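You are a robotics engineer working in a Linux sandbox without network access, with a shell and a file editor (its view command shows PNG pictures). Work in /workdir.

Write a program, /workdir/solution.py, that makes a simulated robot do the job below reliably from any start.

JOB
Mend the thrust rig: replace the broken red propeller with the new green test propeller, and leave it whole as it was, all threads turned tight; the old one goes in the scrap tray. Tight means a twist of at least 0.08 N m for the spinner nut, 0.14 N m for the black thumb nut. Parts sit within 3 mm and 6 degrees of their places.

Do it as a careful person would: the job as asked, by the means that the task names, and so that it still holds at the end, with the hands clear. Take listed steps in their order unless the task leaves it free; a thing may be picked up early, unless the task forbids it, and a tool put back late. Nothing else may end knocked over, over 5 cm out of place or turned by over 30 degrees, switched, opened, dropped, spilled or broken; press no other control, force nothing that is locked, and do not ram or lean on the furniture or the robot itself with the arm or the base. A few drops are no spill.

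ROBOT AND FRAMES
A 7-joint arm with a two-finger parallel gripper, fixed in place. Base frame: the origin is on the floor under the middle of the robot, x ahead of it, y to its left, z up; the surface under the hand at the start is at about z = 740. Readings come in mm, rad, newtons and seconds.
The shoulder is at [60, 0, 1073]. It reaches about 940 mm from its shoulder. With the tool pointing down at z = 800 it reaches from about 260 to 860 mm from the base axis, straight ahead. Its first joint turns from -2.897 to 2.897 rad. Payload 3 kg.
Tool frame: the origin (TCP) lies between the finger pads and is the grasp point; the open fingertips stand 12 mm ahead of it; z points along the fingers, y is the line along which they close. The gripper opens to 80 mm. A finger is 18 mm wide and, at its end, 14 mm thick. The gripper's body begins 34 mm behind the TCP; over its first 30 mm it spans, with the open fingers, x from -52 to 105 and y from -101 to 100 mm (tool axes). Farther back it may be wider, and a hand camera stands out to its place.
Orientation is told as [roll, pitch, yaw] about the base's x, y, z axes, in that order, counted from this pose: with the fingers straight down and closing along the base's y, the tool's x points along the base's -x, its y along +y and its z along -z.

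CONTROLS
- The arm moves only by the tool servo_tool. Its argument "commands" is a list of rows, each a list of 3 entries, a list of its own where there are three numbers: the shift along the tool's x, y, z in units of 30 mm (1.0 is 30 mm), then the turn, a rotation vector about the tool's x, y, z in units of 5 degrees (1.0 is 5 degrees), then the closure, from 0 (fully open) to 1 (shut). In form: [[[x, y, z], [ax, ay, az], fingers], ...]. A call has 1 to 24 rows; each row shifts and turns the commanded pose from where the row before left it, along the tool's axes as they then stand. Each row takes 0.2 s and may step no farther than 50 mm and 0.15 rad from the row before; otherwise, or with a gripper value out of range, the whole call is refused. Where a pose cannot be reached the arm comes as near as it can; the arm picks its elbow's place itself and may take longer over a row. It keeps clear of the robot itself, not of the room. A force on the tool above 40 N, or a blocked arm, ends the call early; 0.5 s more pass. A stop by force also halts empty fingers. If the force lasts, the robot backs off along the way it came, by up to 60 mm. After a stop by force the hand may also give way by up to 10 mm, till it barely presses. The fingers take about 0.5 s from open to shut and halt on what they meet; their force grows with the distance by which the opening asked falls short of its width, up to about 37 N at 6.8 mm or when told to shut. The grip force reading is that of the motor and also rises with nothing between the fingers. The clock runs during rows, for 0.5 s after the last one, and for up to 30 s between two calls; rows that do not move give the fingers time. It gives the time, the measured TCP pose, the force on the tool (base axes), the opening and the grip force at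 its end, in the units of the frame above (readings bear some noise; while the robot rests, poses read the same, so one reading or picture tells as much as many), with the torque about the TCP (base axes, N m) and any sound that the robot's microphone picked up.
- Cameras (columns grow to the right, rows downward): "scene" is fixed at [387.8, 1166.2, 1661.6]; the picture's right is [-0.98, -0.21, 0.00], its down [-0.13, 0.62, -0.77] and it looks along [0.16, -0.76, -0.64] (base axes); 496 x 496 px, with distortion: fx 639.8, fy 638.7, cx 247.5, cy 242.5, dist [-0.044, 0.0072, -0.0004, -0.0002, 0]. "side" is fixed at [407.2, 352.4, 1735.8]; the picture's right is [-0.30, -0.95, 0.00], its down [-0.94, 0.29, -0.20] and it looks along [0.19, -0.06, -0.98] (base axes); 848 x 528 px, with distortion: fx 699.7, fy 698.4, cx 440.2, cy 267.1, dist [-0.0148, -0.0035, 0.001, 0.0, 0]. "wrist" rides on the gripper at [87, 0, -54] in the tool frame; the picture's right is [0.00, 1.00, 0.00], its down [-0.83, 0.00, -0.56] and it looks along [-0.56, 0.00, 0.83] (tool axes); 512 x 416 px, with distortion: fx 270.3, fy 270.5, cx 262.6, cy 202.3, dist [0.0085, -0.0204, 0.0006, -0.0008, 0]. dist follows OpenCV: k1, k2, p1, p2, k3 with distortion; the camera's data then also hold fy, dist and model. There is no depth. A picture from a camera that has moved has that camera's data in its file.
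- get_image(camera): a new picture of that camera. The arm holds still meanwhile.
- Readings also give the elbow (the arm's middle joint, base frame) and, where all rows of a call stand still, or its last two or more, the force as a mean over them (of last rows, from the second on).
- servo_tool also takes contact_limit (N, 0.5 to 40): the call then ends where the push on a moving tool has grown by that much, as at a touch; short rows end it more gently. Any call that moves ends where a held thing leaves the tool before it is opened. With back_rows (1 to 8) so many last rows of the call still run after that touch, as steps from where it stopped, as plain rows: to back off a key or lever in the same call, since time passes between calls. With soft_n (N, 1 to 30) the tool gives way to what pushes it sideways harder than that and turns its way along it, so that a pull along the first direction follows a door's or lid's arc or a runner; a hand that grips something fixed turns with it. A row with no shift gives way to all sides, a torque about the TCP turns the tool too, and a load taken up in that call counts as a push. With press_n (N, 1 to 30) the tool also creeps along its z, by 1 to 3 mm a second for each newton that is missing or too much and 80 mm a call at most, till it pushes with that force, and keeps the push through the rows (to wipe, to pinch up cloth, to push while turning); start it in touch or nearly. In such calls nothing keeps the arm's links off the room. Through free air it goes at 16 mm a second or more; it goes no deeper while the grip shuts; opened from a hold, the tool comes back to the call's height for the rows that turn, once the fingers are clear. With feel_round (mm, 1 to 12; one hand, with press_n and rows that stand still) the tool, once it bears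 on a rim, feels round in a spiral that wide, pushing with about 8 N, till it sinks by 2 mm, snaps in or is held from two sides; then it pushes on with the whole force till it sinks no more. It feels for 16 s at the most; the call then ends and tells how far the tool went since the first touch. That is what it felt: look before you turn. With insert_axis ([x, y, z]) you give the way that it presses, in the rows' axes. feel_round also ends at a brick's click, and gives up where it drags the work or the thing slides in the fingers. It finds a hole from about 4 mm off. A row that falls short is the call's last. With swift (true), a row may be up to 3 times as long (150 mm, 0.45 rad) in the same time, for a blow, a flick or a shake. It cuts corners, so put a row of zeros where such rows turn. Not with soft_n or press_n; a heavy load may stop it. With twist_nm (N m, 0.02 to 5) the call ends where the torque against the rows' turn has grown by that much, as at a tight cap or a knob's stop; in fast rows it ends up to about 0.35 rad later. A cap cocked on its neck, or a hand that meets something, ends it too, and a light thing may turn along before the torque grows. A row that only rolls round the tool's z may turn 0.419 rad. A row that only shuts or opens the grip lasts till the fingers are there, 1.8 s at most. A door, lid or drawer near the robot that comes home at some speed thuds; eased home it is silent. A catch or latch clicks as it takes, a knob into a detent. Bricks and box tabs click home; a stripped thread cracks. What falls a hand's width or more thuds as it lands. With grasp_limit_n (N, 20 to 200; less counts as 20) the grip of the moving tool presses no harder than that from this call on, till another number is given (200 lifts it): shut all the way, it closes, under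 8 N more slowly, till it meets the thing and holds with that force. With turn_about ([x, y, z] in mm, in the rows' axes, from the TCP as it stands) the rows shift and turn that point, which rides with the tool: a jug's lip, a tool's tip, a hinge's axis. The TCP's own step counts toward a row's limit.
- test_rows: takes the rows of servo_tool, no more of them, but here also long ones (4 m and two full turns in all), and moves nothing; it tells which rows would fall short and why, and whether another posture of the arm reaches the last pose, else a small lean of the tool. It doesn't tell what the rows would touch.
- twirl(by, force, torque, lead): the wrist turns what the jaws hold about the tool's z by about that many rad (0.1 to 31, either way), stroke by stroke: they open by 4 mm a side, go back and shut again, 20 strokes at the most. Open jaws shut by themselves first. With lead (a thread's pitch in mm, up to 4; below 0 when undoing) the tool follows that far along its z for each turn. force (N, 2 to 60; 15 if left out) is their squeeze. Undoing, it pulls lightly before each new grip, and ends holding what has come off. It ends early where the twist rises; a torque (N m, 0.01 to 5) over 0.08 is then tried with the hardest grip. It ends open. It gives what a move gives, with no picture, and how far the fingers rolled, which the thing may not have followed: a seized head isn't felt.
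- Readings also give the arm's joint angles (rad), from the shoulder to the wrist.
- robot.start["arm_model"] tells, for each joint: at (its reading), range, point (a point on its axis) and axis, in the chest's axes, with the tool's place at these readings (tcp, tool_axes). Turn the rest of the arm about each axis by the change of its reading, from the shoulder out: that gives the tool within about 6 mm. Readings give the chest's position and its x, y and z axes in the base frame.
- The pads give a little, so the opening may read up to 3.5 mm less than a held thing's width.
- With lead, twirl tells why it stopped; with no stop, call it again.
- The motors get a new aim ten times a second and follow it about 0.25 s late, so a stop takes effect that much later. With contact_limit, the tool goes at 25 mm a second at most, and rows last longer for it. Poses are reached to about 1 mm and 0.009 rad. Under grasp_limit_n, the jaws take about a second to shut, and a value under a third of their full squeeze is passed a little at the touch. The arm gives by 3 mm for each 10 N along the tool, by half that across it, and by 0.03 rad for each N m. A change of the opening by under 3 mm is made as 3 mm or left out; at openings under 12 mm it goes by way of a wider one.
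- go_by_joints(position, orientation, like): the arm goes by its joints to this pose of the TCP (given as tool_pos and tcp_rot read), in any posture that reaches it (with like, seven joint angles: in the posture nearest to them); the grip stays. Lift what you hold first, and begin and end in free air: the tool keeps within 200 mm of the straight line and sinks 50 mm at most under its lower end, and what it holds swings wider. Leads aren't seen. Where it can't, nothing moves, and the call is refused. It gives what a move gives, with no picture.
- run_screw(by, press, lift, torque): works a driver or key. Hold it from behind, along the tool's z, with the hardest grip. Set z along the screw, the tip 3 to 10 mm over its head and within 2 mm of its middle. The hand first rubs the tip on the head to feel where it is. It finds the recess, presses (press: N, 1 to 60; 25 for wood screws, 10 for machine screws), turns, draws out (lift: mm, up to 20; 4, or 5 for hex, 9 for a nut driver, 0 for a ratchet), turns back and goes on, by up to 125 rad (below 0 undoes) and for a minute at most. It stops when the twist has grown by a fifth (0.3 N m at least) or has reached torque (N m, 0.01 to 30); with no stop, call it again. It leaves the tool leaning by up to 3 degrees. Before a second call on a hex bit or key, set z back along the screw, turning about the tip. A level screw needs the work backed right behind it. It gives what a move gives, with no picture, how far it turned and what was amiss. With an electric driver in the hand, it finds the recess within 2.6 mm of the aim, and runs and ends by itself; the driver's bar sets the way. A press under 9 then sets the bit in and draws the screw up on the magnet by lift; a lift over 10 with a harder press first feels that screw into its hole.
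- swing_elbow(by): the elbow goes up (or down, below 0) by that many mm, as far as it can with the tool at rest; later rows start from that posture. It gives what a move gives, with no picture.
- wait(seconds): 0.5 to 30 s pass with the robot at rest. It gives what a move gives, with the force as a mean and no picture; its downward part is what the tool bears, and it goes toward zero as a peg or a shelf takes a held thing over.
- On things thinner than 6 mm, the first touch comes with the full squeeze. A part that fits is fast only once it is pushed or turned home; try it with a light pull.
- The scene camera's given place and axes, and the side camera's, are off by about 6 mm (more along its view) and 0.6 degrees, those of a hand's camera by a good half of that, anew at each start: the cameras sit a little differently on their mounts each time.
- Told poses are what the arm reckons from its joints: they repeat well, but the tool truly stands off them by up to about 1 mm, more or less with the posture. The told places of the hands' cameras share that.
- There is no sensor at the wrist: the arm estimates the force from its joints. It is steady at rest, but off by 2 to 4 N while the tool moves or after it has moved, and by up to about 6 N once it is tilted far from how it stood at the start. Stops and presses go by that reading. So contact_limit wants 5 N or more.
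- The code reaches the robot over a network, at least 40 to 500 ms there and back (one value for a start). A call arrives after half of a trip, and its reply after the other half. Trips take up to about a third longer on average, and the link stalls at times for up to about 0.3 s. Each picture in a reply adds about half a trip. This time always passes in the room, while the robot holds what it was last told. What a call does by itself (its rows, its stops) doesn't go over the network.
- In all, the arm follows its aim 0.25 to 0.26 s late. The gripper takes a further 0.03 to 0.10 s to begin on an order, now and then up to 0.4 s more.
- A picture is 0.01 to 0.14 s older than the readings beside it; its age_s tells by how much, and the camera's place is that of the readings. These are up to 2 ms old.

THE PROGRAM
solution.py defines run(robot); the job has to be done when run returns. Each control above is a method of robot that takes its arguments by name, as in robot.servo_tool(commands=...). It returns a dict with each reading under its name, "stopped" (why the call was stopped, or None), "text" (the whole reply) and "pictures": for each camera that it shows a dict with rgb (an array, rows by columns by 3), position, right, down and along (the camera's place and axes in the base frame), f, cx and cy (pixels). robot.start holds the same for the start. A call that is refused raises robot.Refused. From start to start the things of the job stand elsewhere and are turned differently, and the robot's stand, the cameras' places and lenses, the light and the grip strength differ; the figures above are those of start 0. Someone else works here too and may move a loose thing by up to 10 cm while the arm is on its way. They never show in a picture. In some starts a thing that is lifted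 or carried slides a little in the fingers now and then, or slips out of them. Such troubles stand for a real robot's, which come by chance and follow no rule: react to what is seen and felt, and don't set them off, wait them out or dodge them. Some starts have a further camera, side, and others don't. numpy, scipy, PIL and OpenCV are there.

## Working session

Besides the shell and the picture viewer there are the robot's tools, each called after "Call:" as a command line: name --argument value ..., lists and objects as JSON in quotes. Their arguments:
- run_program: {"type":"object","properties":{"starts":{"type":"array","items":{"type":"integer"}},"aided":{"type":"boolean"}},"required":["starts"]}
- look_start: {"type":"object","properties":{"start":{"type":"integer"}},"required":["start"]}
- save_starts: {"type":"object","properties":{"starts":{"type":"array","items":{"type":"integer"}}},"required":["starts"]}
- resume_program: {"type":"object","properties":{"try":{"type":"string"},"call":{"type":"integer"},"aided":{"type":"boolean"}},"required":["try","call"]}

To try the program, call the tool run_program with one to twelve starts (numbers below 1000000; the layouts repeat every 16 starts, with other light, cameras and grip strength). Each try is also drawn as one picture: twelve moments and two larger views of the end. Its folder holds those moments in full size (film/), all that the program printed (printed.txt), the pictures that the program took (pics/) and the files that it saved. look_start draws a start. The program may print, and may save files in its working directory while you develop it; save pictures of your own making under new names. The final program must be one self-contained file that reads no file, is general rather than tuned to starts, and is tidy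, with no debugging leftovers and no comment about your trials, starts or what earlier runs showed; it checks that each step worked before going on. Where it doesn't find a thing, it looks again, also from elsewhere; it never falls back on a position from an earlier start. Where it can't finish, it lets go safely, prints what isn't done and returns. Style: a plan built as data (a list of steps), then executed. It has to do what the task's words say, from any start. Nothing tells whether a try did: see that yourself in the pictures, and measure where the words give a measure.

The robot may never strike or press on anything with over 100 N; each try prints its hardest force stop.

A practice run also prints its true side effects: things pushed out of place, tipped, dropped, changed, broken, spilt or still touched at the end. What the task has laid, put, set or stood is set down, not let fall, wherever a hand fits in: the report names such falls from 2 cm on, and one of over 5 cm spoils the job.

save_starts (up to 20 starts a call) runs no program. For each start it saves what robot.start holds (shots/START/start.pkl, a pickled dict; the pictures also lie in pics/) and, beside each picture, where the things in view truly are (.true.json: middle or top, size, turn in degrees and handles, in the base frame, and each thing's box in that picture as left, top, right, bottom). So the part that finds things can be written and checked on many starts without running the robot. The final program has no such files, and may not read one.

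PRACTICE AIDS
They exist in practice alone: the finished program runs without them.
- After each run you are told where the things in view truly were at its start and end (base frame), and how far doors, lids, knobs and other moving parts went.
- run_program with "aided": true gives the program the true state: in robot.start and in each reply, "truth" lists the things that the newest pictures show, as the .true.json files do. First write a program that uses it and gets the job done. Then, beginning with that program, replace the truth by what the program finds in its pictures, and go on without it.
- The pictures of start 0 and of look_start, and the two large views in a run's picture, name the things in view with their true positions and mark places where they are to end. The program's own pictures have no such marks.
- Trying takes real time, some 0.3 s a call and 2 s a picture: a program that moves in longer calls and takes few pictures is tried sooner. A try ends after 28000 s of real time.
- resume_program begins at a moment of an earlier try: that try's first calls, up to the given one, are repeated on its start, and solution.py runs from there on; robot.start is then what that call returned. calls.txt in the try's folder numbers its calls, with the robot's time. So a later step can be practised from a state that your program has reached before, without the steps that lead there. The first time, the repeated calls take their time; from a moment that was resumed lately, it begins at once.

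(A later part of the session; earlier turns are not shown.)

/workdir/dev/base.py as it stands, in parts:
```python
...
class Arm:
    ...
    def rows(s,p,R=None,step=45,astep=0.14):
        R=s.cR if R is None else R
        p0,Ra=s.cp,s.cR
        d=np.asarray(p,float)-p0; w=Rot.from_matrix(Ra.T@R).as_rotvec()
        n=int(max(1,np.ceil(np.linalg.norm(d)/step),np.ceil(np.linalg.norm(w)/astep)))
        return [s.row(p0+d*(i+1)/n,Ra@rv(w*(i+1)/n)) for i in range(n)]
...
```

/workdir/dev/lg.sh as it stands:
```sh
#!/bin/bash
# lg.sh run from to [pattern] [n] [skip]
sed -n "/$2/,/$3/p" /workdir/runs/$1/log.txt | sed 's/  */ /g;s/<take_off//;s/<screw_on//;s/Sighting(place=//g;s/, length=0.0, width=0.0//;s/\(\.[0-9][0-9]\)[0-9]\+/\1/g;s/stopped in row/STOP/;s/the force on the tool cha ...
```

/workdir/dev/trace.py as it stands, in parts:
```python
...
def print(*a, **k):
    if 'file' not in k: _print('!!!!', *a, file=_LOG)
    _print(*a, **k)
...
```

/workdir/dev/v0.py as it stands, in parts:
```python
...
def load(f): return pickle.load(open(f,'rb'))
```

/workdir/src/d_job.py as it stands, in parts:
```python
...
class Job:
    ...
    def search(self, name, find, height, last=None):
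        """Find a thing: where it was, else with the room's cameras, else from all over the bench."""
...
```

```bash
cd /workdir && grep -h "out of reach" runs/031_start*/log.txt | cut -c1-260 | head; python - <<'E'
import pickle,glob,numpy as np
s=pickle.load(open(sorted(glob.glob('shots/*/start.pkl'))[0],'rb'))
m=s['arm_model']
for k,v in m.items(): print(k, np.round(np.array(v,float),3).tolist() if not isinstance(v,str) else v)
E
sed -n '/ 625 1275/,/ 634 /p' runs/031_start18/log.txt | cut -c1-250; grep -n "^62[6-9]\|^63[0-2]" runs/031_start18/calls.txt | cut -c1-300
```

```text
 626 1277.6 carry<lower_onto<set_aside  [487.5 207.5 807.2] y0.82 [ 17.  -15.5] F [-1.7 -0.3 -1.3] Tz 0.02 op 14.7 g 39.1 q2.9,-0.5,-2.3,0.9 out of reach, approached as far as the arm can: row 6 (row 6: joint 1 at its end (1 is at the shoulder); short
 635 1295.5 carry<lower_onto<set_aside  [514.5 248.3 809.1] y0.83 [ 13.7 -12.6] F [ 0.6 -1.7  0.6] Tz -0.02 op 14.7 g 39.1 q2.9,-0.8,-2.1,1.8 out of reach, approached as far as the arm can: row 2 (row 2: joint 1, 6 at its end (1 is at the shoulder); sh
 636 1296.7 creep<lower_onto<set_aside conta=12 [517.2 249.9 806.9] y0.83 [ 13.8 -12.5] F [-1.5 -0.1  0. ] Tz -0.09 op 14.7 g 39.2 q2.9,-0.8,-2.1,1.8 out of reach, approached as far as the arm can: row 2 (row 2: joint 1, 6 at its end (1 is at the shoulder); sh
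 637 1300.2 touch<lower_onto<set_aside conta=5 [521.4 253.6 802.4] y0.82 [ 14.4 -12.7] F [-2.  -1.7  0.4] Tz 0.03 op 14.7 g 39.0 q2.9,-0.9,-2.1,1.8 out of reach, approached as far as the arm can: row 13 (row 13: joint 1, 6 at its end (1 is at the shoulder); 
 640 1305.2 touch<lower_onto<set_aside  [526.2 257.2 797.8] y0.82 [ 15.1 -12.8] F [-2.3 -2.2  1. ] Tz 0.14 op 14.7 g 39.1 q2.9,-0.9,-2.1,1.8 out of reach, approached as far as the arm can: row 1 (row 1: joint 1, 6 at its end (1 is at the shoulder); sh
 644 1310.2 carry<lower_onto<set_aside  [527.  241.6 808.9] y0.96 [15.  -9.2] F [-1.4 -0.5 -0.6] Tz 0.00 op 14.7 g 39.5 q2.9,-0.9,-2.2,2.1 out of reach, approached as far as the arm can: row 3 (row 3: joint 1, 6 at its end (1 is at the shoulder); sh
 645 1311.5 carry<lower_onto<set_aside  [523.5 238.5 806.1] y1.00 [ 14.1 -10.1] F [-1.5 -0.8  0. ] Tz -0.09 op 14.7 g 39.3 q2.9,-0.8,-2.2,2.0 out of reach, approached as far as the arm can: row 2 (row 2: joint 1, 6 at its end (1 is at the shoulder); sh
 646 1313.0 creep<lower_onto<set_aside conta=12 [526.2 242.9 801. ] y1.00 [ 14.8 -10.3] F [-2.1 -1.1 -0.2] Tz -0.09 op 14.7 g 38.8 q2.9,-0.9,-2.2,2.0 out of reach, approached as far as the arm can: row 3 (row 3: joint 1, 6 at its end (1 is at the shoulder); sh
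 647 1316.5 touch<lower_onto<set_aside conta=5 [529.6 248.  796.5] y1.00 [ 15.  -10.6] F [-2.  -0.3  0.8] Tz 0.06 op 0.0 g 30.4 q2.9,-0.9,-2.2,1.9 out of reach, approached as far as the arm can: row 13 (row 13: joint 1, 6 at its end (1 is at the shoulder);  | 
 658 1341.0 travel<look_at<confirm  [502.4 212.  917.4] y0.95 [ 13.8 -10.2] F [-0.9 -0.4 -0.5] Tz -0.06 op 30.1 g 0.0 q2.9,-0.5,-2.3,2.8 out of reach, approached as far as the arm can: row 3 (row 3: joint 1, 6 at its end (1 is at the shoulder); sh
at [0.727, -0.351, 0.008, 2.367, 0.003, 1.125, 0.732]
range [[-2.862, 2.862], [-1.728, 1.728], [-2.862, 2.862], [0.105, 3.037], [-2.862, 2.862], [-0.576, 3.124], [-3.648, 2.077]]
point [[60.0, 0.0, 0.0], [60.0, 0.0, 0.0], [-21.1, -72.1, 296.8], [36.4, -20.2, 325.1], [320.2, 235.5, 234.0], [320.2, 235.5, 234.0], [385.7, 294.4, 127.0]]
axis [[0.0, 0.0, 1.0], [-0.664, 0.747, 0.0], [-0.257, -0.228, 0.939], [-0.67, 0.743, -0.003], [0.671, 0.604, -0.431], [-0.669, 0.743, 0.0], [0.0, 0.0, -1.0]]
slides [0.0, 0.0, 0.0, 0.0, 0.0, 0.0, 0.0]
tcp [385.7, 294.4, 27.0]
tool_axes [[-1.0, -0.0, -0.0], [-0.0, 1.0, 0.0], [0.0, 0.0, -1.0]]
 625 1275.0 v119 look<grab<tip_over wrist [('spinner n', [502, 225, 758], -43, 90), ('black thu', [526, 304, 746], -179, 0)]
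            = roomiest (([497.24, 215.82, 757.02]), (0.6440309868247913), ([-0.42,  0.56,  0.  ]))
 626 1277.6 carry<lower_onto<set_aside  [487.5 207.5 807.2] y0.82 [ 17.  -15.5] F [-1.7 -0.3 -1.3] Tz 0.02 op 14.7 g 39.1 q2.9,-0.5,-2.3,0.9 out of reach, approached as far as the arm can: row 6 (row 6: joint 1 at its end (1 is at the shoulder); shor
 627 1280.3 creep<lower_onto<set_aside conta=12 [510.2 232.3 790. ] y0.82 [ 17.2 -15.7] F [-2.2 -1.7 -0.3] Tz 0.15 op 14.7 g 39.3 q2.9,-0.7,-2.2,1.4 
 628 1285.9 touch<lower_onto<set_aside conta=5 [521.4 244.7 781.6] y0.82 [ 17.2 -15.7] F [-1.2 -1.5  0.4] Tz 0.07 op 14.7 g 38.7 q2.9,-0.8,-2.2,1.4 
 629 1287.1 touch<lower_onto<set_aside  [522.3 245.4 780.8] y0.82 [ 17.2 -15.7] F [-2.  -1.6  0. ] Tz -0.03 op 14.7 g 38.8 q2.9,-0.8,-2.2,1.4 
 630 1289.8 touch<lower_onto<set_aside conta=5 [526.7 250.  777.3] y0.82 [ 17.2 -15.7] F [-2.4 -0.6  0. ] Tz -0.01 op 14.7 g 39.0 q2.9,-0.9,-2.2,1.4 
 631 1291.0 touch<lower_onto<set_aside  [528.4 251.3 776.6] y0.82 [ 17.2 -15.7] F [-1.9 -0.1 -0.6] Tz 0.02 op 14.7 g 39.0 q2.9,-0.9,-2.2,1.4 
 632 1292.0 touch<lower_onto<set_aside  [527.  250.7 777.2] y0.82 [ 17.2 -15.7] F [-1.  -0.9 -1.4] Tz 0.03 op 14.7 g 38.7 q2.9,-0.9,-2.2,1.4 
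            = touch 776.6
!!!! stand 2: the spinner nut did not come to stand
 633 1292.0 v120 look wrist [('spinner n', [529, 253, 770], -42, 83), ('black thu', [526, 304, 746], -179, 0)]
 634 1294.1 recover conta=20 [522.  245.1 795.4] y0.82 [ 17.2 -15.7] F [-1.3 -0.3 -2.1] Tz -0.16 op 14.7 g 39.4 q2.8,-0.8,-2.1,1.5 
626:626 1277.6 s servo_tool
627:627 1280.3 s servo_tool
628:628 1285.9 s servo_tool
629:629 1287.1 s servo_tool
630:630 1289.8 s servo_tool
631:631 1291.0 s servo_tool
632:632 1292.0 s servo_tool
```

```bash
cd /workdir && dev/lg.sh 031_start20 'DROPAT 2' 'Stopped' '' 36; echo; dev/lg.sh 031_start23 'DROPAT 2' 'Stopped' '' 60
```

```text
DROPAT 2 spinner nut [-63. -0. 104.] [([-17, 63, 15], -40, 90)]
 = find_nuts []
 = find_changes [([662.78, 527.42, 751.2 ]), yaw=0.0, score=0.29
 = roomiest (([652.71, 524.61, 763.32]), (2.86), ([-0.19, -0.67, 0. ]))
 577 1231.6 touch<reach_for<grab conta=5 [648.9 526.2 764.3] y2.87 [-10.3 -38.8] F [-2. -1. -1.4] op 30.7 g 0.0 STOP 5: (contact)
 = touch 764.3
 580 1235.5 grip<grab<hold grasp=200 [649.1 526.5 764.6] y2.87 [-10.4 -38.4] F [-4.8 1.2 -0.8] op 21.1 g 45.8 
 581 1235.5 v109 look<grab<hold wrist [('spinner n', [658, 522, 756], -38, 87), ('broken re', [684, 468, 811], -144, 0)]
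 583 1237.9 v110 look<grab<hold wrist [('spinner n', [658, 522, 763], -38, 87), ('broken re', [684, 468, 811], -144, 0)]
 = roomiest (([397.57, 291.66, 758.6 ]), (2.87), ([-0.18, -0.67, 0. ]))
 589 1258.8 touch<lower_onto<set_aside conta=5 [398.9 291.3 756.3] y2.87 [-10.6 -38.4] F [-0.9 0.1 -0.6] op 21.1 g 46.4 STOP 9: (contact)
 = touch 756.2
 592 1261.2 v111 look<set_aside wrist [('spinner n', [409, 287, 748], -38, 87), ('black thu', [462, 361, 746], -174, 0)]
 595 1265.9 v112 look<set_aside wrist [('spinner n', [409, 287, 748], -36, 90)]
 599 1280.9 v113 look<look_at<confirm wrist [('spinner n', [409, 287, 748], -36, 90)]
 = find_nuts [([408.1 , 287.29, 756.2 ]), yaw=0.94, score=(1.0), length=(25.29), width=(15.80))]
 604 1297.0 touch<feel_top<centre_nut conta=5 [408.6 287.8 768. ] y0.69 [-0. 0.] F [-0.5 -0.2 -1. ] op 0.0 g 33.4 STOP 20: (contact)
 = touch 767.9
 = feel_top 755.9
 613 1318.5 grip<stand_up<centre_nut grasp=20 [408.1 287.5 755. ] y0.29 [-0.1 -0.1] F [-0.9 0.8 -1.2] op 18.2 g 17.0 
 615 1323.3 grip<stand_up<centre_nut grasp=20 [407.9 287.8 755. ] y1.08 [ 0.1 -0. ] F [-0.1 1. -1.2] op 15.1 g 16.9 
 617 1327.3 grip<stand_up<centre_nut grasp=20 [414.8 300.8 754.7] y1.08 [ 0.1 -0. ] F [-1.4 0.1 -1.2] op 14.4 g 17.4 
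 621 1334.2 v114 look<look_at<confirm wrist [('spinner n', [409, 285, 748], -27, 90)]
 = find_nuts [([407.92, 286.07, 756.2 ]), yaw=1.10, score=(1.0), length=(24.83), width=(15.88))]
 = roomiest (([407.92, 286.07, 754.7 ]), (3.43), ([ 0.2 , -0.67, -0. ]))
 626 1350.3 grip<tip_over<stand_up grasp=20 [407.1 286.1 754. ] y1.08 [-0.1 0.3] F [-1. 0.5 -0.2] op 15.1 g 18.1 
 630 1358.0 v115 look<look_at<confirm wrist [('spinner n', [409, 287, 748], -73, 90)]
 = find_nuts [([408.72, 286.62, 756.2 ]), yaw=-2.82, score=(1.0), length=(24.98), width=(15.35))]
 = roomiest (([406.86, 286.07, 757.32]), (3.43), ([ 0.2 , -0.67, -0. ]))
 634 1375.0 creep<travel<reach_for conta=12 [394.6 280.1 755.5] y3.43 [ 8.7 -30.3] F [-0.9 -0.4 -1.6] op 31.2 g 0.1 STOP 21: the force on the tool passed its limit at 40 N 
!!!! stand 2: STOP 21: the force on the tool passed its limit at 40 N 
 635 1375.0 v116 look wrist [('spinner n', [409, 287, 748], -73, 90)]
 643 1397.0 v117 look<look_at<confirm wrist [('spinner n', [409, 287, 748], -73, 90)]
 = find_nuts [([408.93, 286.64, 756.2 ]), yaw=-2.82, score=(1.0), length=(24.97), width=(15.78))]
 648 1414.2 touch<feel_top<centre_nut conta=5 [408.3 286.9 768. ] y0.69 [ 0. -0.] F [-0.8 0.3 -0.6] op 0.0 g 4.5 STOP 19: (contact)
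 = touch 767.9

DROPAT 2 spinner nut [-71. 1. 74.] [([-105, -56, 8], -110, 90)]
 505 867.4 v098 look<look_at<confirm wrist [('spinner n', [571, 405, 748], -110, 90)]
 = find_nuts [([568.51, 406.11, 755.3 ]), yaw=2.65, score=(1.0), length=(20.05), width=(16.26))]
 507 869.5 v099 look<look_at<confirm wrist [('spinner n', [571, 405, 748], -110, 90), ('black thu', [455, 369, 746], -66, 0)]
 = find_nuts [([567.63, 405.12, 755.3 ]), yaw=2.85, score=(1.0), length=(18.83), width=(15.32))]
 510 872.5 v100 look<overviews<find_fallen wrist [('spinner n', [571, 405, 748], -110, 90)]
 = find_changes [([570.98, 406.12, 750.3 ]), yaw=0.0, score=0.23
 512 874.6 v101 look<look_at<confirm wrist [('spinner n', [571, 405, 748], -110, 90)]
 = find_nuts [([567.68, 404.61, 755.3 ]), yaw=2.90, score=(1.0), length=(19.99), width=(15.63))]
 = roomiest (([567.63, 405.12, 753.8 ]), (-0.37), ([-0., -0., 0.]))
 = touch None
 520 891.4 grip<grab<hold grasp=200 [567.7 405.7 752.6] y-0.38 [0.2 0.2] F [-1.9 0.8 1.7] op 14.3 g 46.2 
 521 891.4 v102 look<grab<hold wrist [('spinner n', [571, 405, 749], -111, 90)]
 523 892.9 v103 look<grab<hold wrist [('spinner n', [571, 404, 757], -111, 90)]
 = roomiest (([407.72, 461.03, 752.6 ]), (-0.37), ([0., 0., 0.]))
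 527 905.1 touch<lower_onto<set_aside conta=5 [407.8 461.3 752.2] y-0.38 [0.2 0.2] F [-0.4 -0.2 1.2] op 14.3 g 46.2 STOP 7: (contact)
 = touch 752.1
 530 906.8 v104 look<set_aside wrist [('spinner n', [411, 460, 748], -111, 90)]
 533 910.5 v105 look<set_aside wrist [('spinner n', [411, 459, 748], -112, 90)]
 536 916.8 v106 look<look_at<confirm wrist [('spinner n', [411, 459, 748], -112, 90)]
 = find_nuts [([407.85, 457.3 , 755.3 ]), yaw=2.82, score=(1.0), length=(21.34), width=(16.77))]
 = touch None
!!!! stand 2: the fingers felt nothing where they should
 548 937.4 v108 look<look_at<confirm wrist [('spinner n', [379, 363, 748], 180, 90), ('black thu', [455, 369, 746], -66, 0)]
 = find_nuts [([377.98, 364.61, 755.3 ]), yaw=1.68, score=(1.0), length=(21.81), width=(16.62))]
 550 939.8 v109 look<look_at<confirm wrist [('spinner n', [379, 363, 748], 180, 90)]
 = find_nuts [([377.02, 362.69, 755.3 ]), yaw=1.55, score=(1.0), length=(24.98), width=(17.01))]
 555 953.3 touch<feel_top<centre_nut conta=5 [377.3 362.4 767.2] y0.85 [-0.2 -0. ] F [-0.8 1.2 2.3] op 0.0 g 35.3 STOP 19: (contact)
 = touch 767.2
 = feel_top 755.2
 564 971.6 grip<stand_up<centre_nut grasp=20 [377. 363.1 754. ] y0.45 [0.3 0.1] F [-1.3 0.2 1.4] op 21.7 g 17.8 
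 566 976.1 grip<stand_up<centre_nut grasp=20 [376.9 362.8 754. ] y1.23 [-0.1 0.1] F [-3.3 -0. 0.6] op 15.2 g 16.4 
 568 979.5 grip<stand_up<centre_nut grasp=20 [382.5 377.3 753.8] y1.24 [-0.1 0.1] F [-2.1 -1.2 -0.2] op 14.3 g 16.9 
 572 985.3 v110 look<look_at<confirm wrist [('spinner n', [378, 364, 748], 161, 90)]
 = find_nuts [([377.39, 364.72, 755.3 ]), yaw=1.20, score=(1.0), length=(25.16), width=(16.47))]
 = roomiest (([377.39, 364.72, 753.8 ]), (1.23), ([ 0.49, -0.17, 0. ]))
 = roomiest (([376.91, 363.31, 756.49]), (1.23), ([ 0.49, -0.17, 0. ]))
 = touch None
 583 1006.8 grip<grab<tip_over grasp=200 [371. 340.2 793.1] y1.24 [28.7 -9. ] F [ 0.3 0.1 -1.7] op 0.0 g 32.4 
!!!! stand 2: the jaws did not get the spinner nut
 584 1006.8 v111 look wrist [('spinner n', [378, 364, 748], 161, 90), ('black thu', [455, 369, 746], -66, 0)]
 589 1019.3 v112 look<look_at<confirm wrist [('spinner n', [378, 364, 748], 161, 90)]
 = find_nuts [([377.46, 364.47, 755.3 ]), yaw=1.21, score=(1.0), length=(25.68), width=(16.63))]
 594 1033.1 touch<feel_top<centre_nut conta=5 [377.6 363.8 767.2] y0.85 [-0.1 0.3] F [-1.1 0.2 -0.1] op 0.0 g 35.5 STOP 20: (contact)
 = touch 767.2
 = feel_top 755.2
 603 1051.4 grip<stand_up<centre_nut grasp=20 [378.1 364.3 753.3] y0.45 [ 0. -0.1] F [-2.4 0.8 2.4] op 17.4 g 17.5 
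 605 1055.6 grip<stand_up<centre_nut grasp=20 [378.4 364.6 753.2] y1.24 [-0.1 -0.3] F [-0.6 0.1 -0.6] op 15.2 g 17.2 
 607 1059.1 grip<stand_up<centre_nut grasp=20 [382.7 378.1 753. ] y1.24 [-0.2 -0.2] F [ 0.3 -1.8 0.4] op 14.3 g 16.2 
 614 1069.0 v113 look<look_at<confirm wrist [('spinner n', [377, 364, 748], -17, 90)]
 = find_nuts [([376.37, 363.57, 755.3 ]), yaw=1.24, score=(1.0), length=(25.30), width=(16.45))]
 = roomiest (([376.37, 363.57, 753.8 ]), (1.23), ([ 0.49, -0.17, 0. ]))
 = roomiest (([375.89, 362.16, 756.49]), (1.23), ([ 0.49, -0.17, 0. ]))
 = touch None
 625 1090.6 grip<grab<tip_over grasp=200 [370.5 338.9 793.1] y1.24 [28.7 -8.7] F [ 0. -0.1 0.3] op 0.0 g 32.3 
!!!! stand 2: the jaws did not get the spinner nut
 626 1090.6 v114 look wrist [('spinner n', [377, 364, 748], -17, 90), ('black thu', [455, 369, 746], -66, 0)]
 631 1103.2 v115 look<look_at<confirm wrist [('spinner n', [377, 364, 748], -17, 90)]
 = find_nuts [([376.09, 363.62, 755.3 ]), yaw=1.22, score=(1.0), length=(25.45), width=(16.18))]
 636 1117.0 touch<feel_top<centre_nut conta=5 [376.4 363. 767.2] y0.85 [ 0.1 -0.1] F [-2. -1. 3.3] op 0.0 g 35.1 STOP 21: (contact)
```

```bash
cd /workdir && f() { sed 's/  */ /g;s/ Tz [-0-9.]*//;s/ F \[[^]]*\]//;s/ g [0-9.]*//' | cut -c1-200; }; sed -n '/^ 536 /,/^ 546 /p;/^ 575 /,/^ 583 /p' runs/031_start23/log.txt | f; echo; sed -n '/^ 630 /,/^ 635 /p' runs/031_start20/log.txt | f; echo; sed -n '/^ 611 /,/^ 622 /p' runs/031_start18/log.txt | f
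```

```text
 536 916.8 v106 look<look_at<confirm wrist [('spinner n', [411, 459, 748], -112, 90)]
 = find_nuts [Sighting(place=([407.85, 457.3 , 755.3 ]), yaw=2.8251730367442107, score=(1.0), length=(21.349285357098466), width=(16.77837705546373))]
 537 918.4 feel_top<centre_nut [391.5 440.2 930. ] y0.92 [-0. -0.3] op 0.0 q0.9,0.2,0.0,-0.0 
 538 919.4 travel<feel_top<centre_nut [407.5 457. 904.7] y0.92 [-0.2 0.2] op 0.0 q0.9,0.3,0.0,-0.0 
 539 924.7 creep<travel<feel_top conta=12 [407.4 457.2 789.8] y0.92 [-0.2 0.2] op 0.0 q0.9,0.6,0.0,-0.0 
 540 925.9 creep<travel<feel_top conta=12 [407.1 457.1 780.3] y0.92 [-0.2 0.2] op 0.0 q0.9,0.6,0.0,-0.0 
 541 930.9 touch<feel_top<centre_nut conta=5 [406.8 456.8 762.4] y0.92 [-0.2 0.2] op 0.0 q0.9,0.6,0.0,-0.0 
 542 931.8 touch<feel_top<centre_nut [406.9 457. 761.3] y0.92 [-0.2 0.2] op 0.0 q0.9,0.6,0.0,-0.0 
 = touch None
 543 934.4 rise<feel_top<centre_nut [407.5 457. 905.6] y0.92 [-0.2 0.2] op 0.0 q0.9,0.3,0.0,-0.0 
!!!! stand 2: the fingers felt nothing where they should
 544 934.4 v107 look wrist 
 545 935.6 recover [407.6 457.1 905.9] y0.93 [-0.2 0.2] op 30.1 q0.9,0.3,0.0,-0.0 
 546 936.4 recover conta=20 [407.6 457.1 905.9] y0.93 [-0.2 0.2] op 30.1 q0.9,0.3,0.0,-0.0 
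 575 991.1 square_elbow<travel<reach_for [336.5 246.7 970.3] y1.24 [ 28.2 -10. ] op 31.3 q0.8,-0.5,-0.1,0.8 
 576 992.3 square_elbow<travel<reach_for [336.5 246.9 970.5] y1.24 [ 28.2 -10.1] op 31.3 q1.0,-0.5,-0.3,0.5 
 577 993.9 square_elbow<travel<reach_for [344.4 271.1 927.5] y1.24 [28.1 -9.6] op 31.3 q1.5,-0.4,-0.8,0.7 
 578 999.2 creep<travel<reach_for conta=12 [363.6 326.1 825.4] y1.24 [28.2 -9.6] op 31.3 q2.8,-0.6,-2.0,0.6 
 579 1001.2 creep<travel<reach_for conta=12 [369.3 338.7 800.3] y1.24 [28.2 -9.2] op 31.3 q2.9,-0.9,-2.0,0.9 out of reach, approached as far as the arm can: row 7 (row 7: joint 1, 6 at its end (1 is a
 580 1002.8 reach_for<grab<tip_over conta=7 [371.2 339.9 796.3] y1.24 [28.7 -9. ] op 31.3 q2.9,-0.9,-2.0,0.8 out of reach, approached as far as the arm can: row 5 (row 5: joint 1, 6 at its end (1 is a
 581 1003.9 touch<reach_for<grab conta=5 [371. 340.2 794.6] y1.24 [28.7 -9. ] op 31.3 q2.9,-0.9,-2.0,0.8 
 582 1004.9 touch<reach_for<grab [371. 340.2 793.1] y1.24 [28.7 -9. ] op 31.3 q2.9,-0.9,-2.0,0.8 
 = touch None
 583 1006.8 grip<grab<tip_over grasp=200 [371. 340.2 793.1] y1.24 [28.7 -9. ] op 0.0 q2.9,-0.9,-2.0,0.8 

 630 1358.0 v115 look<look_at<confirm wrist [('spinner n', [409, 287, 748], -73, 90)]
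 = find_nuts [Sighting(place=([408.72, 286.62, 756.2 ]), yaw=-2.8248081783209407, score=(1.0), length=(24.98639668068759), width=(15.351776385237287))]
 = roomiest (([406.86, 286.07, 757.32]), (3.431750389452702), ([ 0.2 , -0.67, -0. ]))
 631 1360.4 reach_for<grab<tip_over [386.9 269. 931.3] y0.69 [-0.2 0. ] op 31.2 q0.8,-0.1,-0.1,-0.0 
 632 1364.3 travel<reach_for<grab [286.6 248.1 937.6] y3.43 [ 8.6 -30.4] op 31.2 q1.2,-0.5,-0.4,-1.4 out of reach, approached as far as the arm can: row 14 (row 14: joint 4 at its end (1 is at the sho
 633 1370.0 creep<travel<reach_for conta=12 [347.6 266.1 835. ] y3.43 [ 8.6 -30.3] op 31.2 q1.2,0.1,-0.5,-2.2 
 634 1375.0 creep<travel<reach_for conta=12 [394.6 280.1 755.5] y3.43 [ 8.7 -30.3] op 31.2 q1.0,0.5,-0.3,-2.6 stopped in row 21: the force on the tool passed its limit at 40 N (the readings are from a
!!!! stand 2: stopped in row 21: the force on the tool passed its limit at 40 N (the readings are from after the stop); the commanded pose is now the measured one
 635 1375.0 v116 look wrist [('spinner n', [409, 287, 748], -73, 90)]

 611 1246.2 v117 look<look_at<confirm wrist [('spinner n', [504, 224, 748], -43, 90)]
 = find_nuts [Sighting(place=([502.5 , 223.94, 755.9 ]), yaw=0.7925217167982848, score=(1.0), length=(25.109209432252193), width=(15.601288117033196))]
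 = roomiest (([502.5 , 223.94, 754.4 ]), (0.8440309868247914), ([ 0.39, -0.35, 0. ]))
 = roomiest (([501.51, 222.82, 757.09]), (0.8440309868247914), ([ 0.39, -0.35, 0. ]))
 612 1248.9 reach_for<grab<tip_over [474.4 204.2 931.1] y0.46 [-0.2 -0.2] op 30.7 q0.4,-0.0,0.0,-0.0 
 613 1252.2 travel<reach_for<grab [436.1 149.8 927.9] y0.84 [ 22.4 -19.6] op 30.7 q1.1,-0.3,-0.6,1.1 
 614 1253.8 square_elbow<travel<reach_for [420.4 131.3 971.2] y0.84 [ 22.5 -19.5] op 30.7 q0.6,-0.5,-0.2,0.7 
 615 1255.2 square_elbow<travel<reach_for [420.7 131.4 971.1] y0.84 [ 22.4 -19.5] op 30.7 q0.7,-0.5,-0.4,0.4 
 616 1256.9 square_elbow<travel<reach_for [435.9 149.7 927.8] y0.84 [ 22.4 -19.6] op 30.7 q1.2,-0.3,-0.9,0.5 
 617 1262.5 creep<travel<reach_for conta=12 [474.7 194.2 826.4] y0.84 [ 22.5 -19.5] op 30.7 q2.5,-0.6,-2.1,0.5 
 618 1266.2 creep<travel<reach_for conta=12 [495.9 217.7 771.2] y0.84 [ 22.5 -19.5] op 30.7 q2.7,-0.8,-2.3,0.5 
 619 1268.8 reach_for<grab<tip_over conta=7 [500.3 221.9 760.8] y0.84 [ 22.4 -19.6] op 30.7 q2.8,-0.8,-2.3,0.5 
 620 1270.2 touch<reach_for<grab conta=5 [500.3 221.5 758.5] y0.84 [ 22.4 -19.6] op 30.7 q2.8,-0.8,-2.3,0.5 
 621 1271.5 touch<reach_for<grab [500.2 221.6 757.4] y0.84 [ 22.4 -19.6] op 30.7 q2.8,-0.8,-2.3,0.5 
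 = touch None
 622 1272.9 grip<grab<tip_over grasp=200 [500.2 221.6 757.4] y0.84 [ 22.4 -19.6] op 14.7 q2.8,-0.8,-2.3,0.5 
```

```bash
cd /workdir && cat > dev/t16.py <<'E'
import glob,re,numpy as np
from scipy.spatial.transform import Rotation as R
sh=np.array([60,0,1073.]); rows=[]
for f in sorted(glob.glob('runs/0(26)_*/log.txt')+glob.glob('runs/029_*/log.txt')+glob.glob('runs/03[01]_*/log.txt')):
    for l in open(f):
        m=re.search(r'\[\s*(-?[\d.]+)\s+(-?[\d.]+)\s+(-?[\d.]+)\s*\] y(-?[\d.]+) \[\s*(-?[\d.]+)\s+(-?[\d.]+)\s*\].* q(-?[\d.]+),(-?[\d.]+),(-?[\d.]+),(-?[\d.]+)',l)
        if not m: continue
        v=list(map(float,m.groups())); p=np.array(v[:3]); tilt=np.radians([v[4],v[5],0])
        if np.linalg.norm(tilt)<0.25 or p[2]>790: continue
        b=np.arctan2(p[1]-sh[1],p[0]-sh[0]); h=np.array([np.cos(b),np.sin(b),0]); T=R.from_rotvec(tilt).as_matrix()
        w=p+T@(207*np.array([0,0,1])-88*h)-sh; d=np.linalg.norm(w)
        out=np.arcsin(-(T@[0,0,1])@h)
        bend=np.degrees(np.arcsin(-w[2]/d)+np.arccos((d*d+393**2-327**2)/(2*d*393))+out)
        rows.append((bend,abs(v[8]),'out of reach' in l,d,f[5:16],np.degrees(out)))
B=np.array([r[:4] for r in rows],float)
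for lo in range(0,135,5):
    s=(B[:,0]>=lo)&(B[:,0]<lo+5)
    if s.any(): print(lo,s.sum(),'q3 med %.1f max %.1f'%(np.median(B[s,1]),B[s,1].max()),'oor',int(B[s,2].sum()),'d %.0f-%.0f'%(B[s,3].min(),B[s,3].max()))
E
python dev/t16.py; grep -c "out of reach" runs/026_*/log.txt runs/029*/log.txt runs/030*/log.txt | grep -v ":0"; grep -h "out of reach" runs/026_*/log.txt runs/029*/log.txt runs/030*/log.txt | sed 's/  */ /g;s/ Tz [-0-9.]*//;s/ F \[[^]]*\]//;s/ g [0-9.]*//;s/out of reach, approached as far as the arm can//' | cut -c1-190 | head -20
```

```text
0 1 q3 med 1.9 max 1.9 oor 0 d 588-588
5 5 q3 med 1.9 max 1.9 oor 0 d 567-571
10 1 q3 med 0.0 max 0.0 oor 0 d 513-513
15 11 q3 med 0.0 max 0.0 oor 0 d 506-545
20 7 q3 med 0.2 max 0.2 oor 0 d 706-709
25 31 q3 med 0.1 max 0.2 oor 0 d 682-714
30 9 q3 med 0.1 max 0.7 oor 0 d 542-704
35 50 q3 med 0.3 max 0.7 oor 0 d 517-701
40 55 q3 med 0.1 max 1.7 oor 1 d 425-707
45 52 q3 med 0.2 max 0.9 oor 0 d 456-684
50 38 q3 med 0.2 max 0.4 oor 0 d 572-675
55 92 q3 med 0.1 max 0.5 oor 0 d 511-684
60 138 q3 med 0.2 max 0.7 oor 0 d 434-632
65 123 q3 med 0.2 max 0.7 oor 0 d 430-657
70 160 q3 med 0.2 max 0.5 oor 0 d 456-611
75 134 q3 med 0.2 max 0.6 oor 0 d 409-585
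80 65 q3 med 0.2 max 2.2 oor 0 d 394-546
85 50 q3 med 0.2 max 1.0 oor 0 d 350-563
90 66 q3 med 0.3 max 2.2 oor 0 d 308-540
95 44 q3 med 0.2 max 0.8 oor 0 d 322-533
100 46 q3 med 0.1 max 0.2 oor 0 d 342-493
105 18 q3 med 0.7 max 2.3 oor 0 d 334-479
110 29 q3 med 0.3 max 2.0 oor 2 d 312-436
115 29 q3 med 0.3 max 0.3 oor 0 d 317-431
120 23 q3 med 0.3 max 0.3 oor 0 d 334-365
130 8 q3 med 0.3 max 0.3 oor 0 d 302-327
runs/029_start15/log.txt:12
runs/030_start18/log.txt:1
runs/030_start24/log.txt:3
runs/030_start30/log.txt:1
 699 1527.1 travel<lookouts<hints [ -52.9 242.6 1051.3] y2.24 [0.1 0.1] op 80.1 q2.2,-1.0,-0.2,-0.2 : row 24 (row 24: the arm would meet the robot's body; short by 
 700 1528.2 travel<lookouts<hints [ -52.8 242.8 1051.3] y2.24 [0.1 0.2] op 80.1 q2.2,-1.0,-0.2,-0.2 : row 1 (row 1: the arm would meet the robot's body; short by 30
 737 1604.1 travel<lookouts<hints [ -53.4 241. 1052.6] y2.24 [ 0.1 -0.1] op 80.1 q2.2,-1.0,-0.2,-0.2 : row 24 (row 24: the arm would meet the robot's body; short by 
 738 1605.4 travel<lookouts<hints [ -53.3 241.2 1052.6] y2.24 [0.1 0.1] op 80.1 q2.2,-1.0,-0.2,-0.2 : row 1 (row 1: the arm would meet the robot's body; short by 30
 772 1676.3 travel<lookouts<hints [ -52.4 240.7 1050.7] y2.24 [-0.1 -0.2] op 80.1 q2.3,-1.0,-0.2,-0.2 : row 24 (row 24: the arm would meet the robot's body; short by 
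 773 1677.5 travel<lookouts<hints [ -52.1 241.6 1050.5] y2.24 [-0.1 -0.1] op 80.1 q2.3,-1.0,-0.2,-0.2 : row 1 (row 1: the arm would meet the robot's body; short by 30
 810 1753.1 travel<lookouts<hints [ -53.1 242. 1052.2] y2.24 [ 0.1 -0.1] op 80.1 q2.2,-1.0,-0.2,-0.2 : row 24 (row 24: the arm would meet the robot's body; short by 
 811 1754.3 travel<lookouts<hints [ -52.9 242.3 1052.2] y2.24 [0.1 0.1] op 80.1 q2.2,-1.0,-0.2,-0.2 : row 1 (row 1: the arm would meet the robot's body; short by 30
 851 1835.6 travel<lookouts<hints [ -53.2 240.7 1052.3] y2.25 [-0.2 -0.1] op 80.1 q2.2,-1.0,-0.2,-0.2 : row 24 (row 24: the arm would meet the robot's body; short by 
 852 1836.8 travel<lookouts<hints [ -53. 240.9 1052.4] y2.25 [-0.2 0. ] op 80.1 q2.2,-1.0,-0.2,-0.2 : row 1 (row 1: the arm would meet the robot's body; short by 30
 892 1918.0 travel<lookouts<hints [ -52.5 240. 1051.9] y2.24 [ 0.1 -0.1] op 80.1 q2.3,-1.0,-0.2,-0.2 : row 24 (row 24: the arm would meet the robot's body; short by 
 893 1919.2 travel<lookouts<hints [ -52.3 240.2 1051.9] y2.24 [ 0.2 -0. ] op 80.1 q2.3,-1.0,-0.2,-0.2 : row 1 (row 1: the arm would meet the robot's body; short by 30
 466 954.1 carry<_drop_cycles [698. 493. 882.3] y0.00 [0.1 0.3] op 19.4 q0.7,1.3,-0.2,0.2 : row 10 (row 10: the arm is stretched; short by 7.0 mm and 0.0 
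 330 701.9 travel<look_at<confirm [193.5 264.1 939.9] y1.15 [ 27.7 -28.4] op 33.9 q0.7,-0.6,0.3,-2.2 : row 8 (row 8: joint 4, 7 at its end (1 is at the shoulder); sh
 333 706.9 travel<feel_top<centre_nut [256.6 324.3 920. ] y1.06 [ 12.3 -12.3] op 0.0 q-0.7,-0.5,1.4,-2.1 : row 7 (row 7: joint 6, 7 at its end (1 is at the shoulder); sh
 334 708.1 square_elbow<travel<feel_top [255.6 321.7 924.8] y1.06 [ 12.8 -12.7] op 0.0 q-0.6,-0.5,1.4,-2.1 : row 1 (row 1: joint 6, 7 at its end (1 is at the shoulder); sh
 364 699.5 recover<_drop_cycles conta=20 [701.5 492.4 882. ] y-0.00 [ 0.5 -0.2] op 30.0 q0.8,1.3,-0.4,0.4 : row 1 (row 1: the arm is stretched; short by 5.0 mm and 0.0 ra
```

```bash
cd /workdir && dev/lg.sh 031_start28 '#### take t' 'DROPAT' '' 22; echo; dev/lg.sh 031_start18 '#### take t' 'DROPAT' '' 12; echo;  dev/lg.sh 031_start24 'DROPAT 5' 'Stopped' '' 24;  grep -h -B1 -A0 "left the tool" runs/031_*/log.txt | grep -v '!!!!\|^--' | sed 's/  */ /g' | cut -c1-100
```

```text
 267 490.5 v043 look<look_at<confirm wrist [('spinner n', [456, 270, 750], 176, 0)]
 = find_nuts [([454.46, 269.08, 755.6 ]), yaw=-2.77, score=(1.0), length=(10.41), width=(9.01))]
 270 499.7 v044 look<look_at<come_close wrist [('spinner n', [456, 270, 750], 176, 0), ('black thu', [528, 205, 746], -178, 0)]
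 = find_nuts [([454.91, 269.43, 755.6 ]), yaw=1.92, score=(1.0), length=(14.39), width=(8.66))]
 273 505.4 grip<shut_on<centre_nut grasp=20 [454.6 269.8 753.8] y1.97 [ 0.2 -0.2] F [ 1.8 -1.1 -0. ] op 0.0 g 26.5 
!!!! take: the jaws did not get the spinner nut
 274 505.4 v045 look wrist [('spinner n', [533, 272, 750], 177, 0)]
 = find_nuts [([531.68, 270.55, 755.6 ]), yaw=-2.71, score=(1.0), length=(14.81), width=(9.64))]
 281 520.5 v047 look<look_at<confirm wrist [('spinner n', [533, 272, 750], 177, 0), ('black thu', [528, 205, 746], -178, 0)]
 = find_nuts [([531.83, 271.09, 755.6 ]), yaw=-2.91, score=(1.0), length=(10.79), width=(7.98))]
 = roomiest (([531.83, 271.09, 754.1 ]), (0.47), ([ 0., -0., 0.]))
 = touch None
 289 536.5 grip<grab<lay_free grasp=200 [532.4 271.7 753.6] y0.47 [-0.1 -0.1] F [ 0.2 1.7 -0.6] op 14.6 g 37.3 
 290 536.5 v048 look<grab<lay_free wrist [('spinner n', [533, 272, 751], 177, 0), ('black thu', [528, 205, 746], -178, 0)]
 292 538.1 v049 look<grab<lay_free wrist [('spinner n', [533, 272, 758], 177, 0), ('black thu', [528, 205, 746], -178, 0)]
 = roomiest (([455.59, 269.86, 753.6 ]), (0.47), ([-0., -0., 0.]))
 296 549.3 touch<lower_onto<set_aside conta=5 [455.6 268.9 753.3] y0.47 [-0.1 -0.1] F [-0.1 -0.4 -0.8] op 14.6 g 37.2 STOP 9: (contact)
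 = touch 753.3
 299 551.1 v050 look<set_aside<lay_free wrist [('spinner n', [456, 269, 750], 177, 0)]
 302 554.7 v051 look<set_aside<lay_free wrist [('spinner n', [456, 269, 750], 177, 0)]
 305 558.3 v052 look<look_at<confirm wrist [('spinner n', [456, 269, 750], 177, 0)]
 = find_nuts [([454.66, 268.4 , 755.6 ]), yaw=-2.68, score=(1.0), length=(10.96), width=(8.50))]

 288 593.4 v049 look<look_at<confirm wrist [('spinner n', [496, 216, 750], 174, 0)]
 = find_nuts [([494.91, 215.25, 755.9 ]), yaw=-2.78, score=(1.0), length=(11.87), width=(9.30))]
 291 601.4 v050 look<look_at<come_close wrist [('spinner n', [478, 277, 750], 159, 0)]
 = find_nuts []
!!!! take: the spinner nut is not where it was seen
 292 601.4 v051 look wrist [('spinner n', [478, 277, 750], 159, 0)]
 296 610.6 v052 look<look_at<confirm wrist [('spinner n', [478, 277, 750], 159, 0)]
 = find_nuts [([477.16, 276.59, 755.9 ]), yaw=-2.45, score=(1.0), length=(12.48), width=(10.30)), ([359.45, 283.86, 755.9 ]), yaw=1.72, score=(0.60), length=(15.51),
 298 613.5 v053 look<look_at<confirm wrist [('spinner n', [478, 277, 750], 159, 0), ('black thu', [526, 304, 746], -179, 0)]
 = find_nuts [([476.51, 276.65, 755.9 ]), yaw=-2.74, score=(1.0), length=(12.34), width=(9.30))]
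 301 623.7 v054 look<look_at<come_close wrist [('spinner n', [478, 277, 750], 159, 0), ('black thu', [526, 304, 746], -179, 0)]
 = find_nuts [([477.4 , 276.82, 755.9 ]), yaw=2.11, score=(1.0), length=(14.31), width=(9.59))]

DROPAT 5 spinner nut [-14. -1. 110.] [([-29, 38, 14], -131, 121)]
 904 1953.5 v175 look<look_at<confirm wrist [('spinner n', [386, 599, 755], -86, 121), ('broken re', [433, 603, 811], -88, 0)]
 = find_nuts []
 907 1957.6 v176 look<overviews<find_fallen wrist [('spinner n', [386, 599, 755], -86, 121)]
 = find_changes [([389.6 , 598.82, 751. ]), yaw=0.0, score=0.25
 = roomiest (([384.01, 591.41, 763.12]), (3.61), ([ 0.32, -0.62, -0. ]))
 913 1981.2 touch<reach_for<grab conta=5 [382.8 590. 763.4] y3.61 [ 18.2 -35.8] F [-1.5 1.3 1.7] op 31.0 g 0.1 STOP 6: (contact)
 = touch 763.4
 916 1985.2 grip<grab<hold grasp=200 [382.1 589.6 763.1] y3.61 [ 18.2 -35.8] F [-2.5 0.3 5.5] op 0.0 g 33.5 STOP 2: the force on the tool passed its limit at 40 N 
!!!! recover 5: STOP 2: the force on the tool passed its limit at 40 N 
 917 1985.2 v177 look wrist [('spinner n', [428, 613, 755], 114, 121), ('broken re', [433, 603, 811], -88, 0)]
 925 2008.8 v178 look<look_at<confirm wrist [('spinner n', [428, 613, 755], 114, 121), ('broken re', [433, 603, 811], -88, 0)]
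 = find_nuts []
 = find_changes [([429.63, 620.64, 751. ]), yaw=0.0, score=0.27
!!!! recover 5: there is no room for the hand at the spinner nut
 933 2020.0 v181 look<look_at<confirm wrist [('spinner n', [428, 613, 755], 114, 121), ('broken re', [433, 603, 811], -88, 0)]
 = find_nuts []
 = find_changes [([430.18, 619.89, 751. ]), yaw=0.0, score=0.27
 = roomiest (([424.24, 612.24, 796. ]), (1.58), ([ 0., 0., -0.]))
 939 2035.4 creep<travel<reach_for conta=12 [424.1 612.5 817.5] y1.58 [ 0.2 -0.2] F [-1.1 2.4 -0.2] op 31.0 g 0.0 STOP 21: (contact)
!!!! recover 5: STOP 21: (contact)
 940 2035.4 v183 look wrist [('spinner n', [428, 613, 755], 114, 121), ('broken re', [432, 603, 811], -87, 0)]
 944 2045.4 v184 look<look_at<confirm wrist [('spinner n', [428, 613, 755], 114, 121), ('broken re', [432, 603, 811], -87, 0)]
 = find_nuts []
 = roomiest (([426.37, 236.47, 760.4 ]), (2.613302270534572), ([-0.15, -0.26, 0. ]))
 428 768.0 carry<lower_onto<set_aside [572.7 415.8 818.9] y2.61 [ -8.5 -14.9] F [ 0.7 -0.9 -1.2] Tz 
 = roomiest (([459.39, 387.5 , 757.6 ]), (0.18846550432901127), ([ 0.02, -0.13, 0. ]))
 161 330.4 carry<lower_onto<set_aside [595.5 470.1 771.6] y0.19 [ 1.5 -7.8] F [-0.6 0.5 0.4] Tz -0.1
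 646 1313.0 creep<lower_onto<set_aside conta=12 [526.2 242.9 801. ] y1.00 [ 14.8 -10.3] F [-2.1 -1.1
 647 1316.5 touch<lower_onto<set_aside conta=5 [529.6 248. 796.5] y1.00 [ 15. -10.6] F [-2. -0.3 0.8
 824 1537.8 v151 look<centre_nut wrist [('spinner n', [607, 169, 759], 170, 0)]
 825 1540.9 carry<_drop_cycles [576.8 280.9 806.4] y0.83 [-0.4 -0.1] F [-0.9 0.6 -0.6] Tz 0.02 op 0.
 275 536.2 v046 look<centre_nut wrist [('spinner n', [349, 385, 758], 174, 0), ('black thu', [376, 3
 276 539.2 carry<_drop_cycles [462.1 364.1 772. ] y-0.01 [-0.3 0.1] F [ 1.3 0.4 -0.2] Tz 0.05 op 0.7
 452 850.7 v083 look<centre_nut wrist [('spinner n', [348, 386, 759], -179, 0), ('black thu', [376, 
 453 853.6 carry<_drop_cycles [462.8 363.8 772.1] y-0.02 [-0.2 0.1] F [ 0.4 0.4 -0.3] Tz 0.09 op 0.7
 = roomiest (([368.7 , 363.95, 754.1 ]), (0.26836210849986836), ([0., 0., 0.]))
 155 335.2 carry<lower_onto<set_aside [486.2 456.5 768.5] y0.27 [0.1 0.2] F [ 1.3 0.1 -1.4] Tz 0.00 
```

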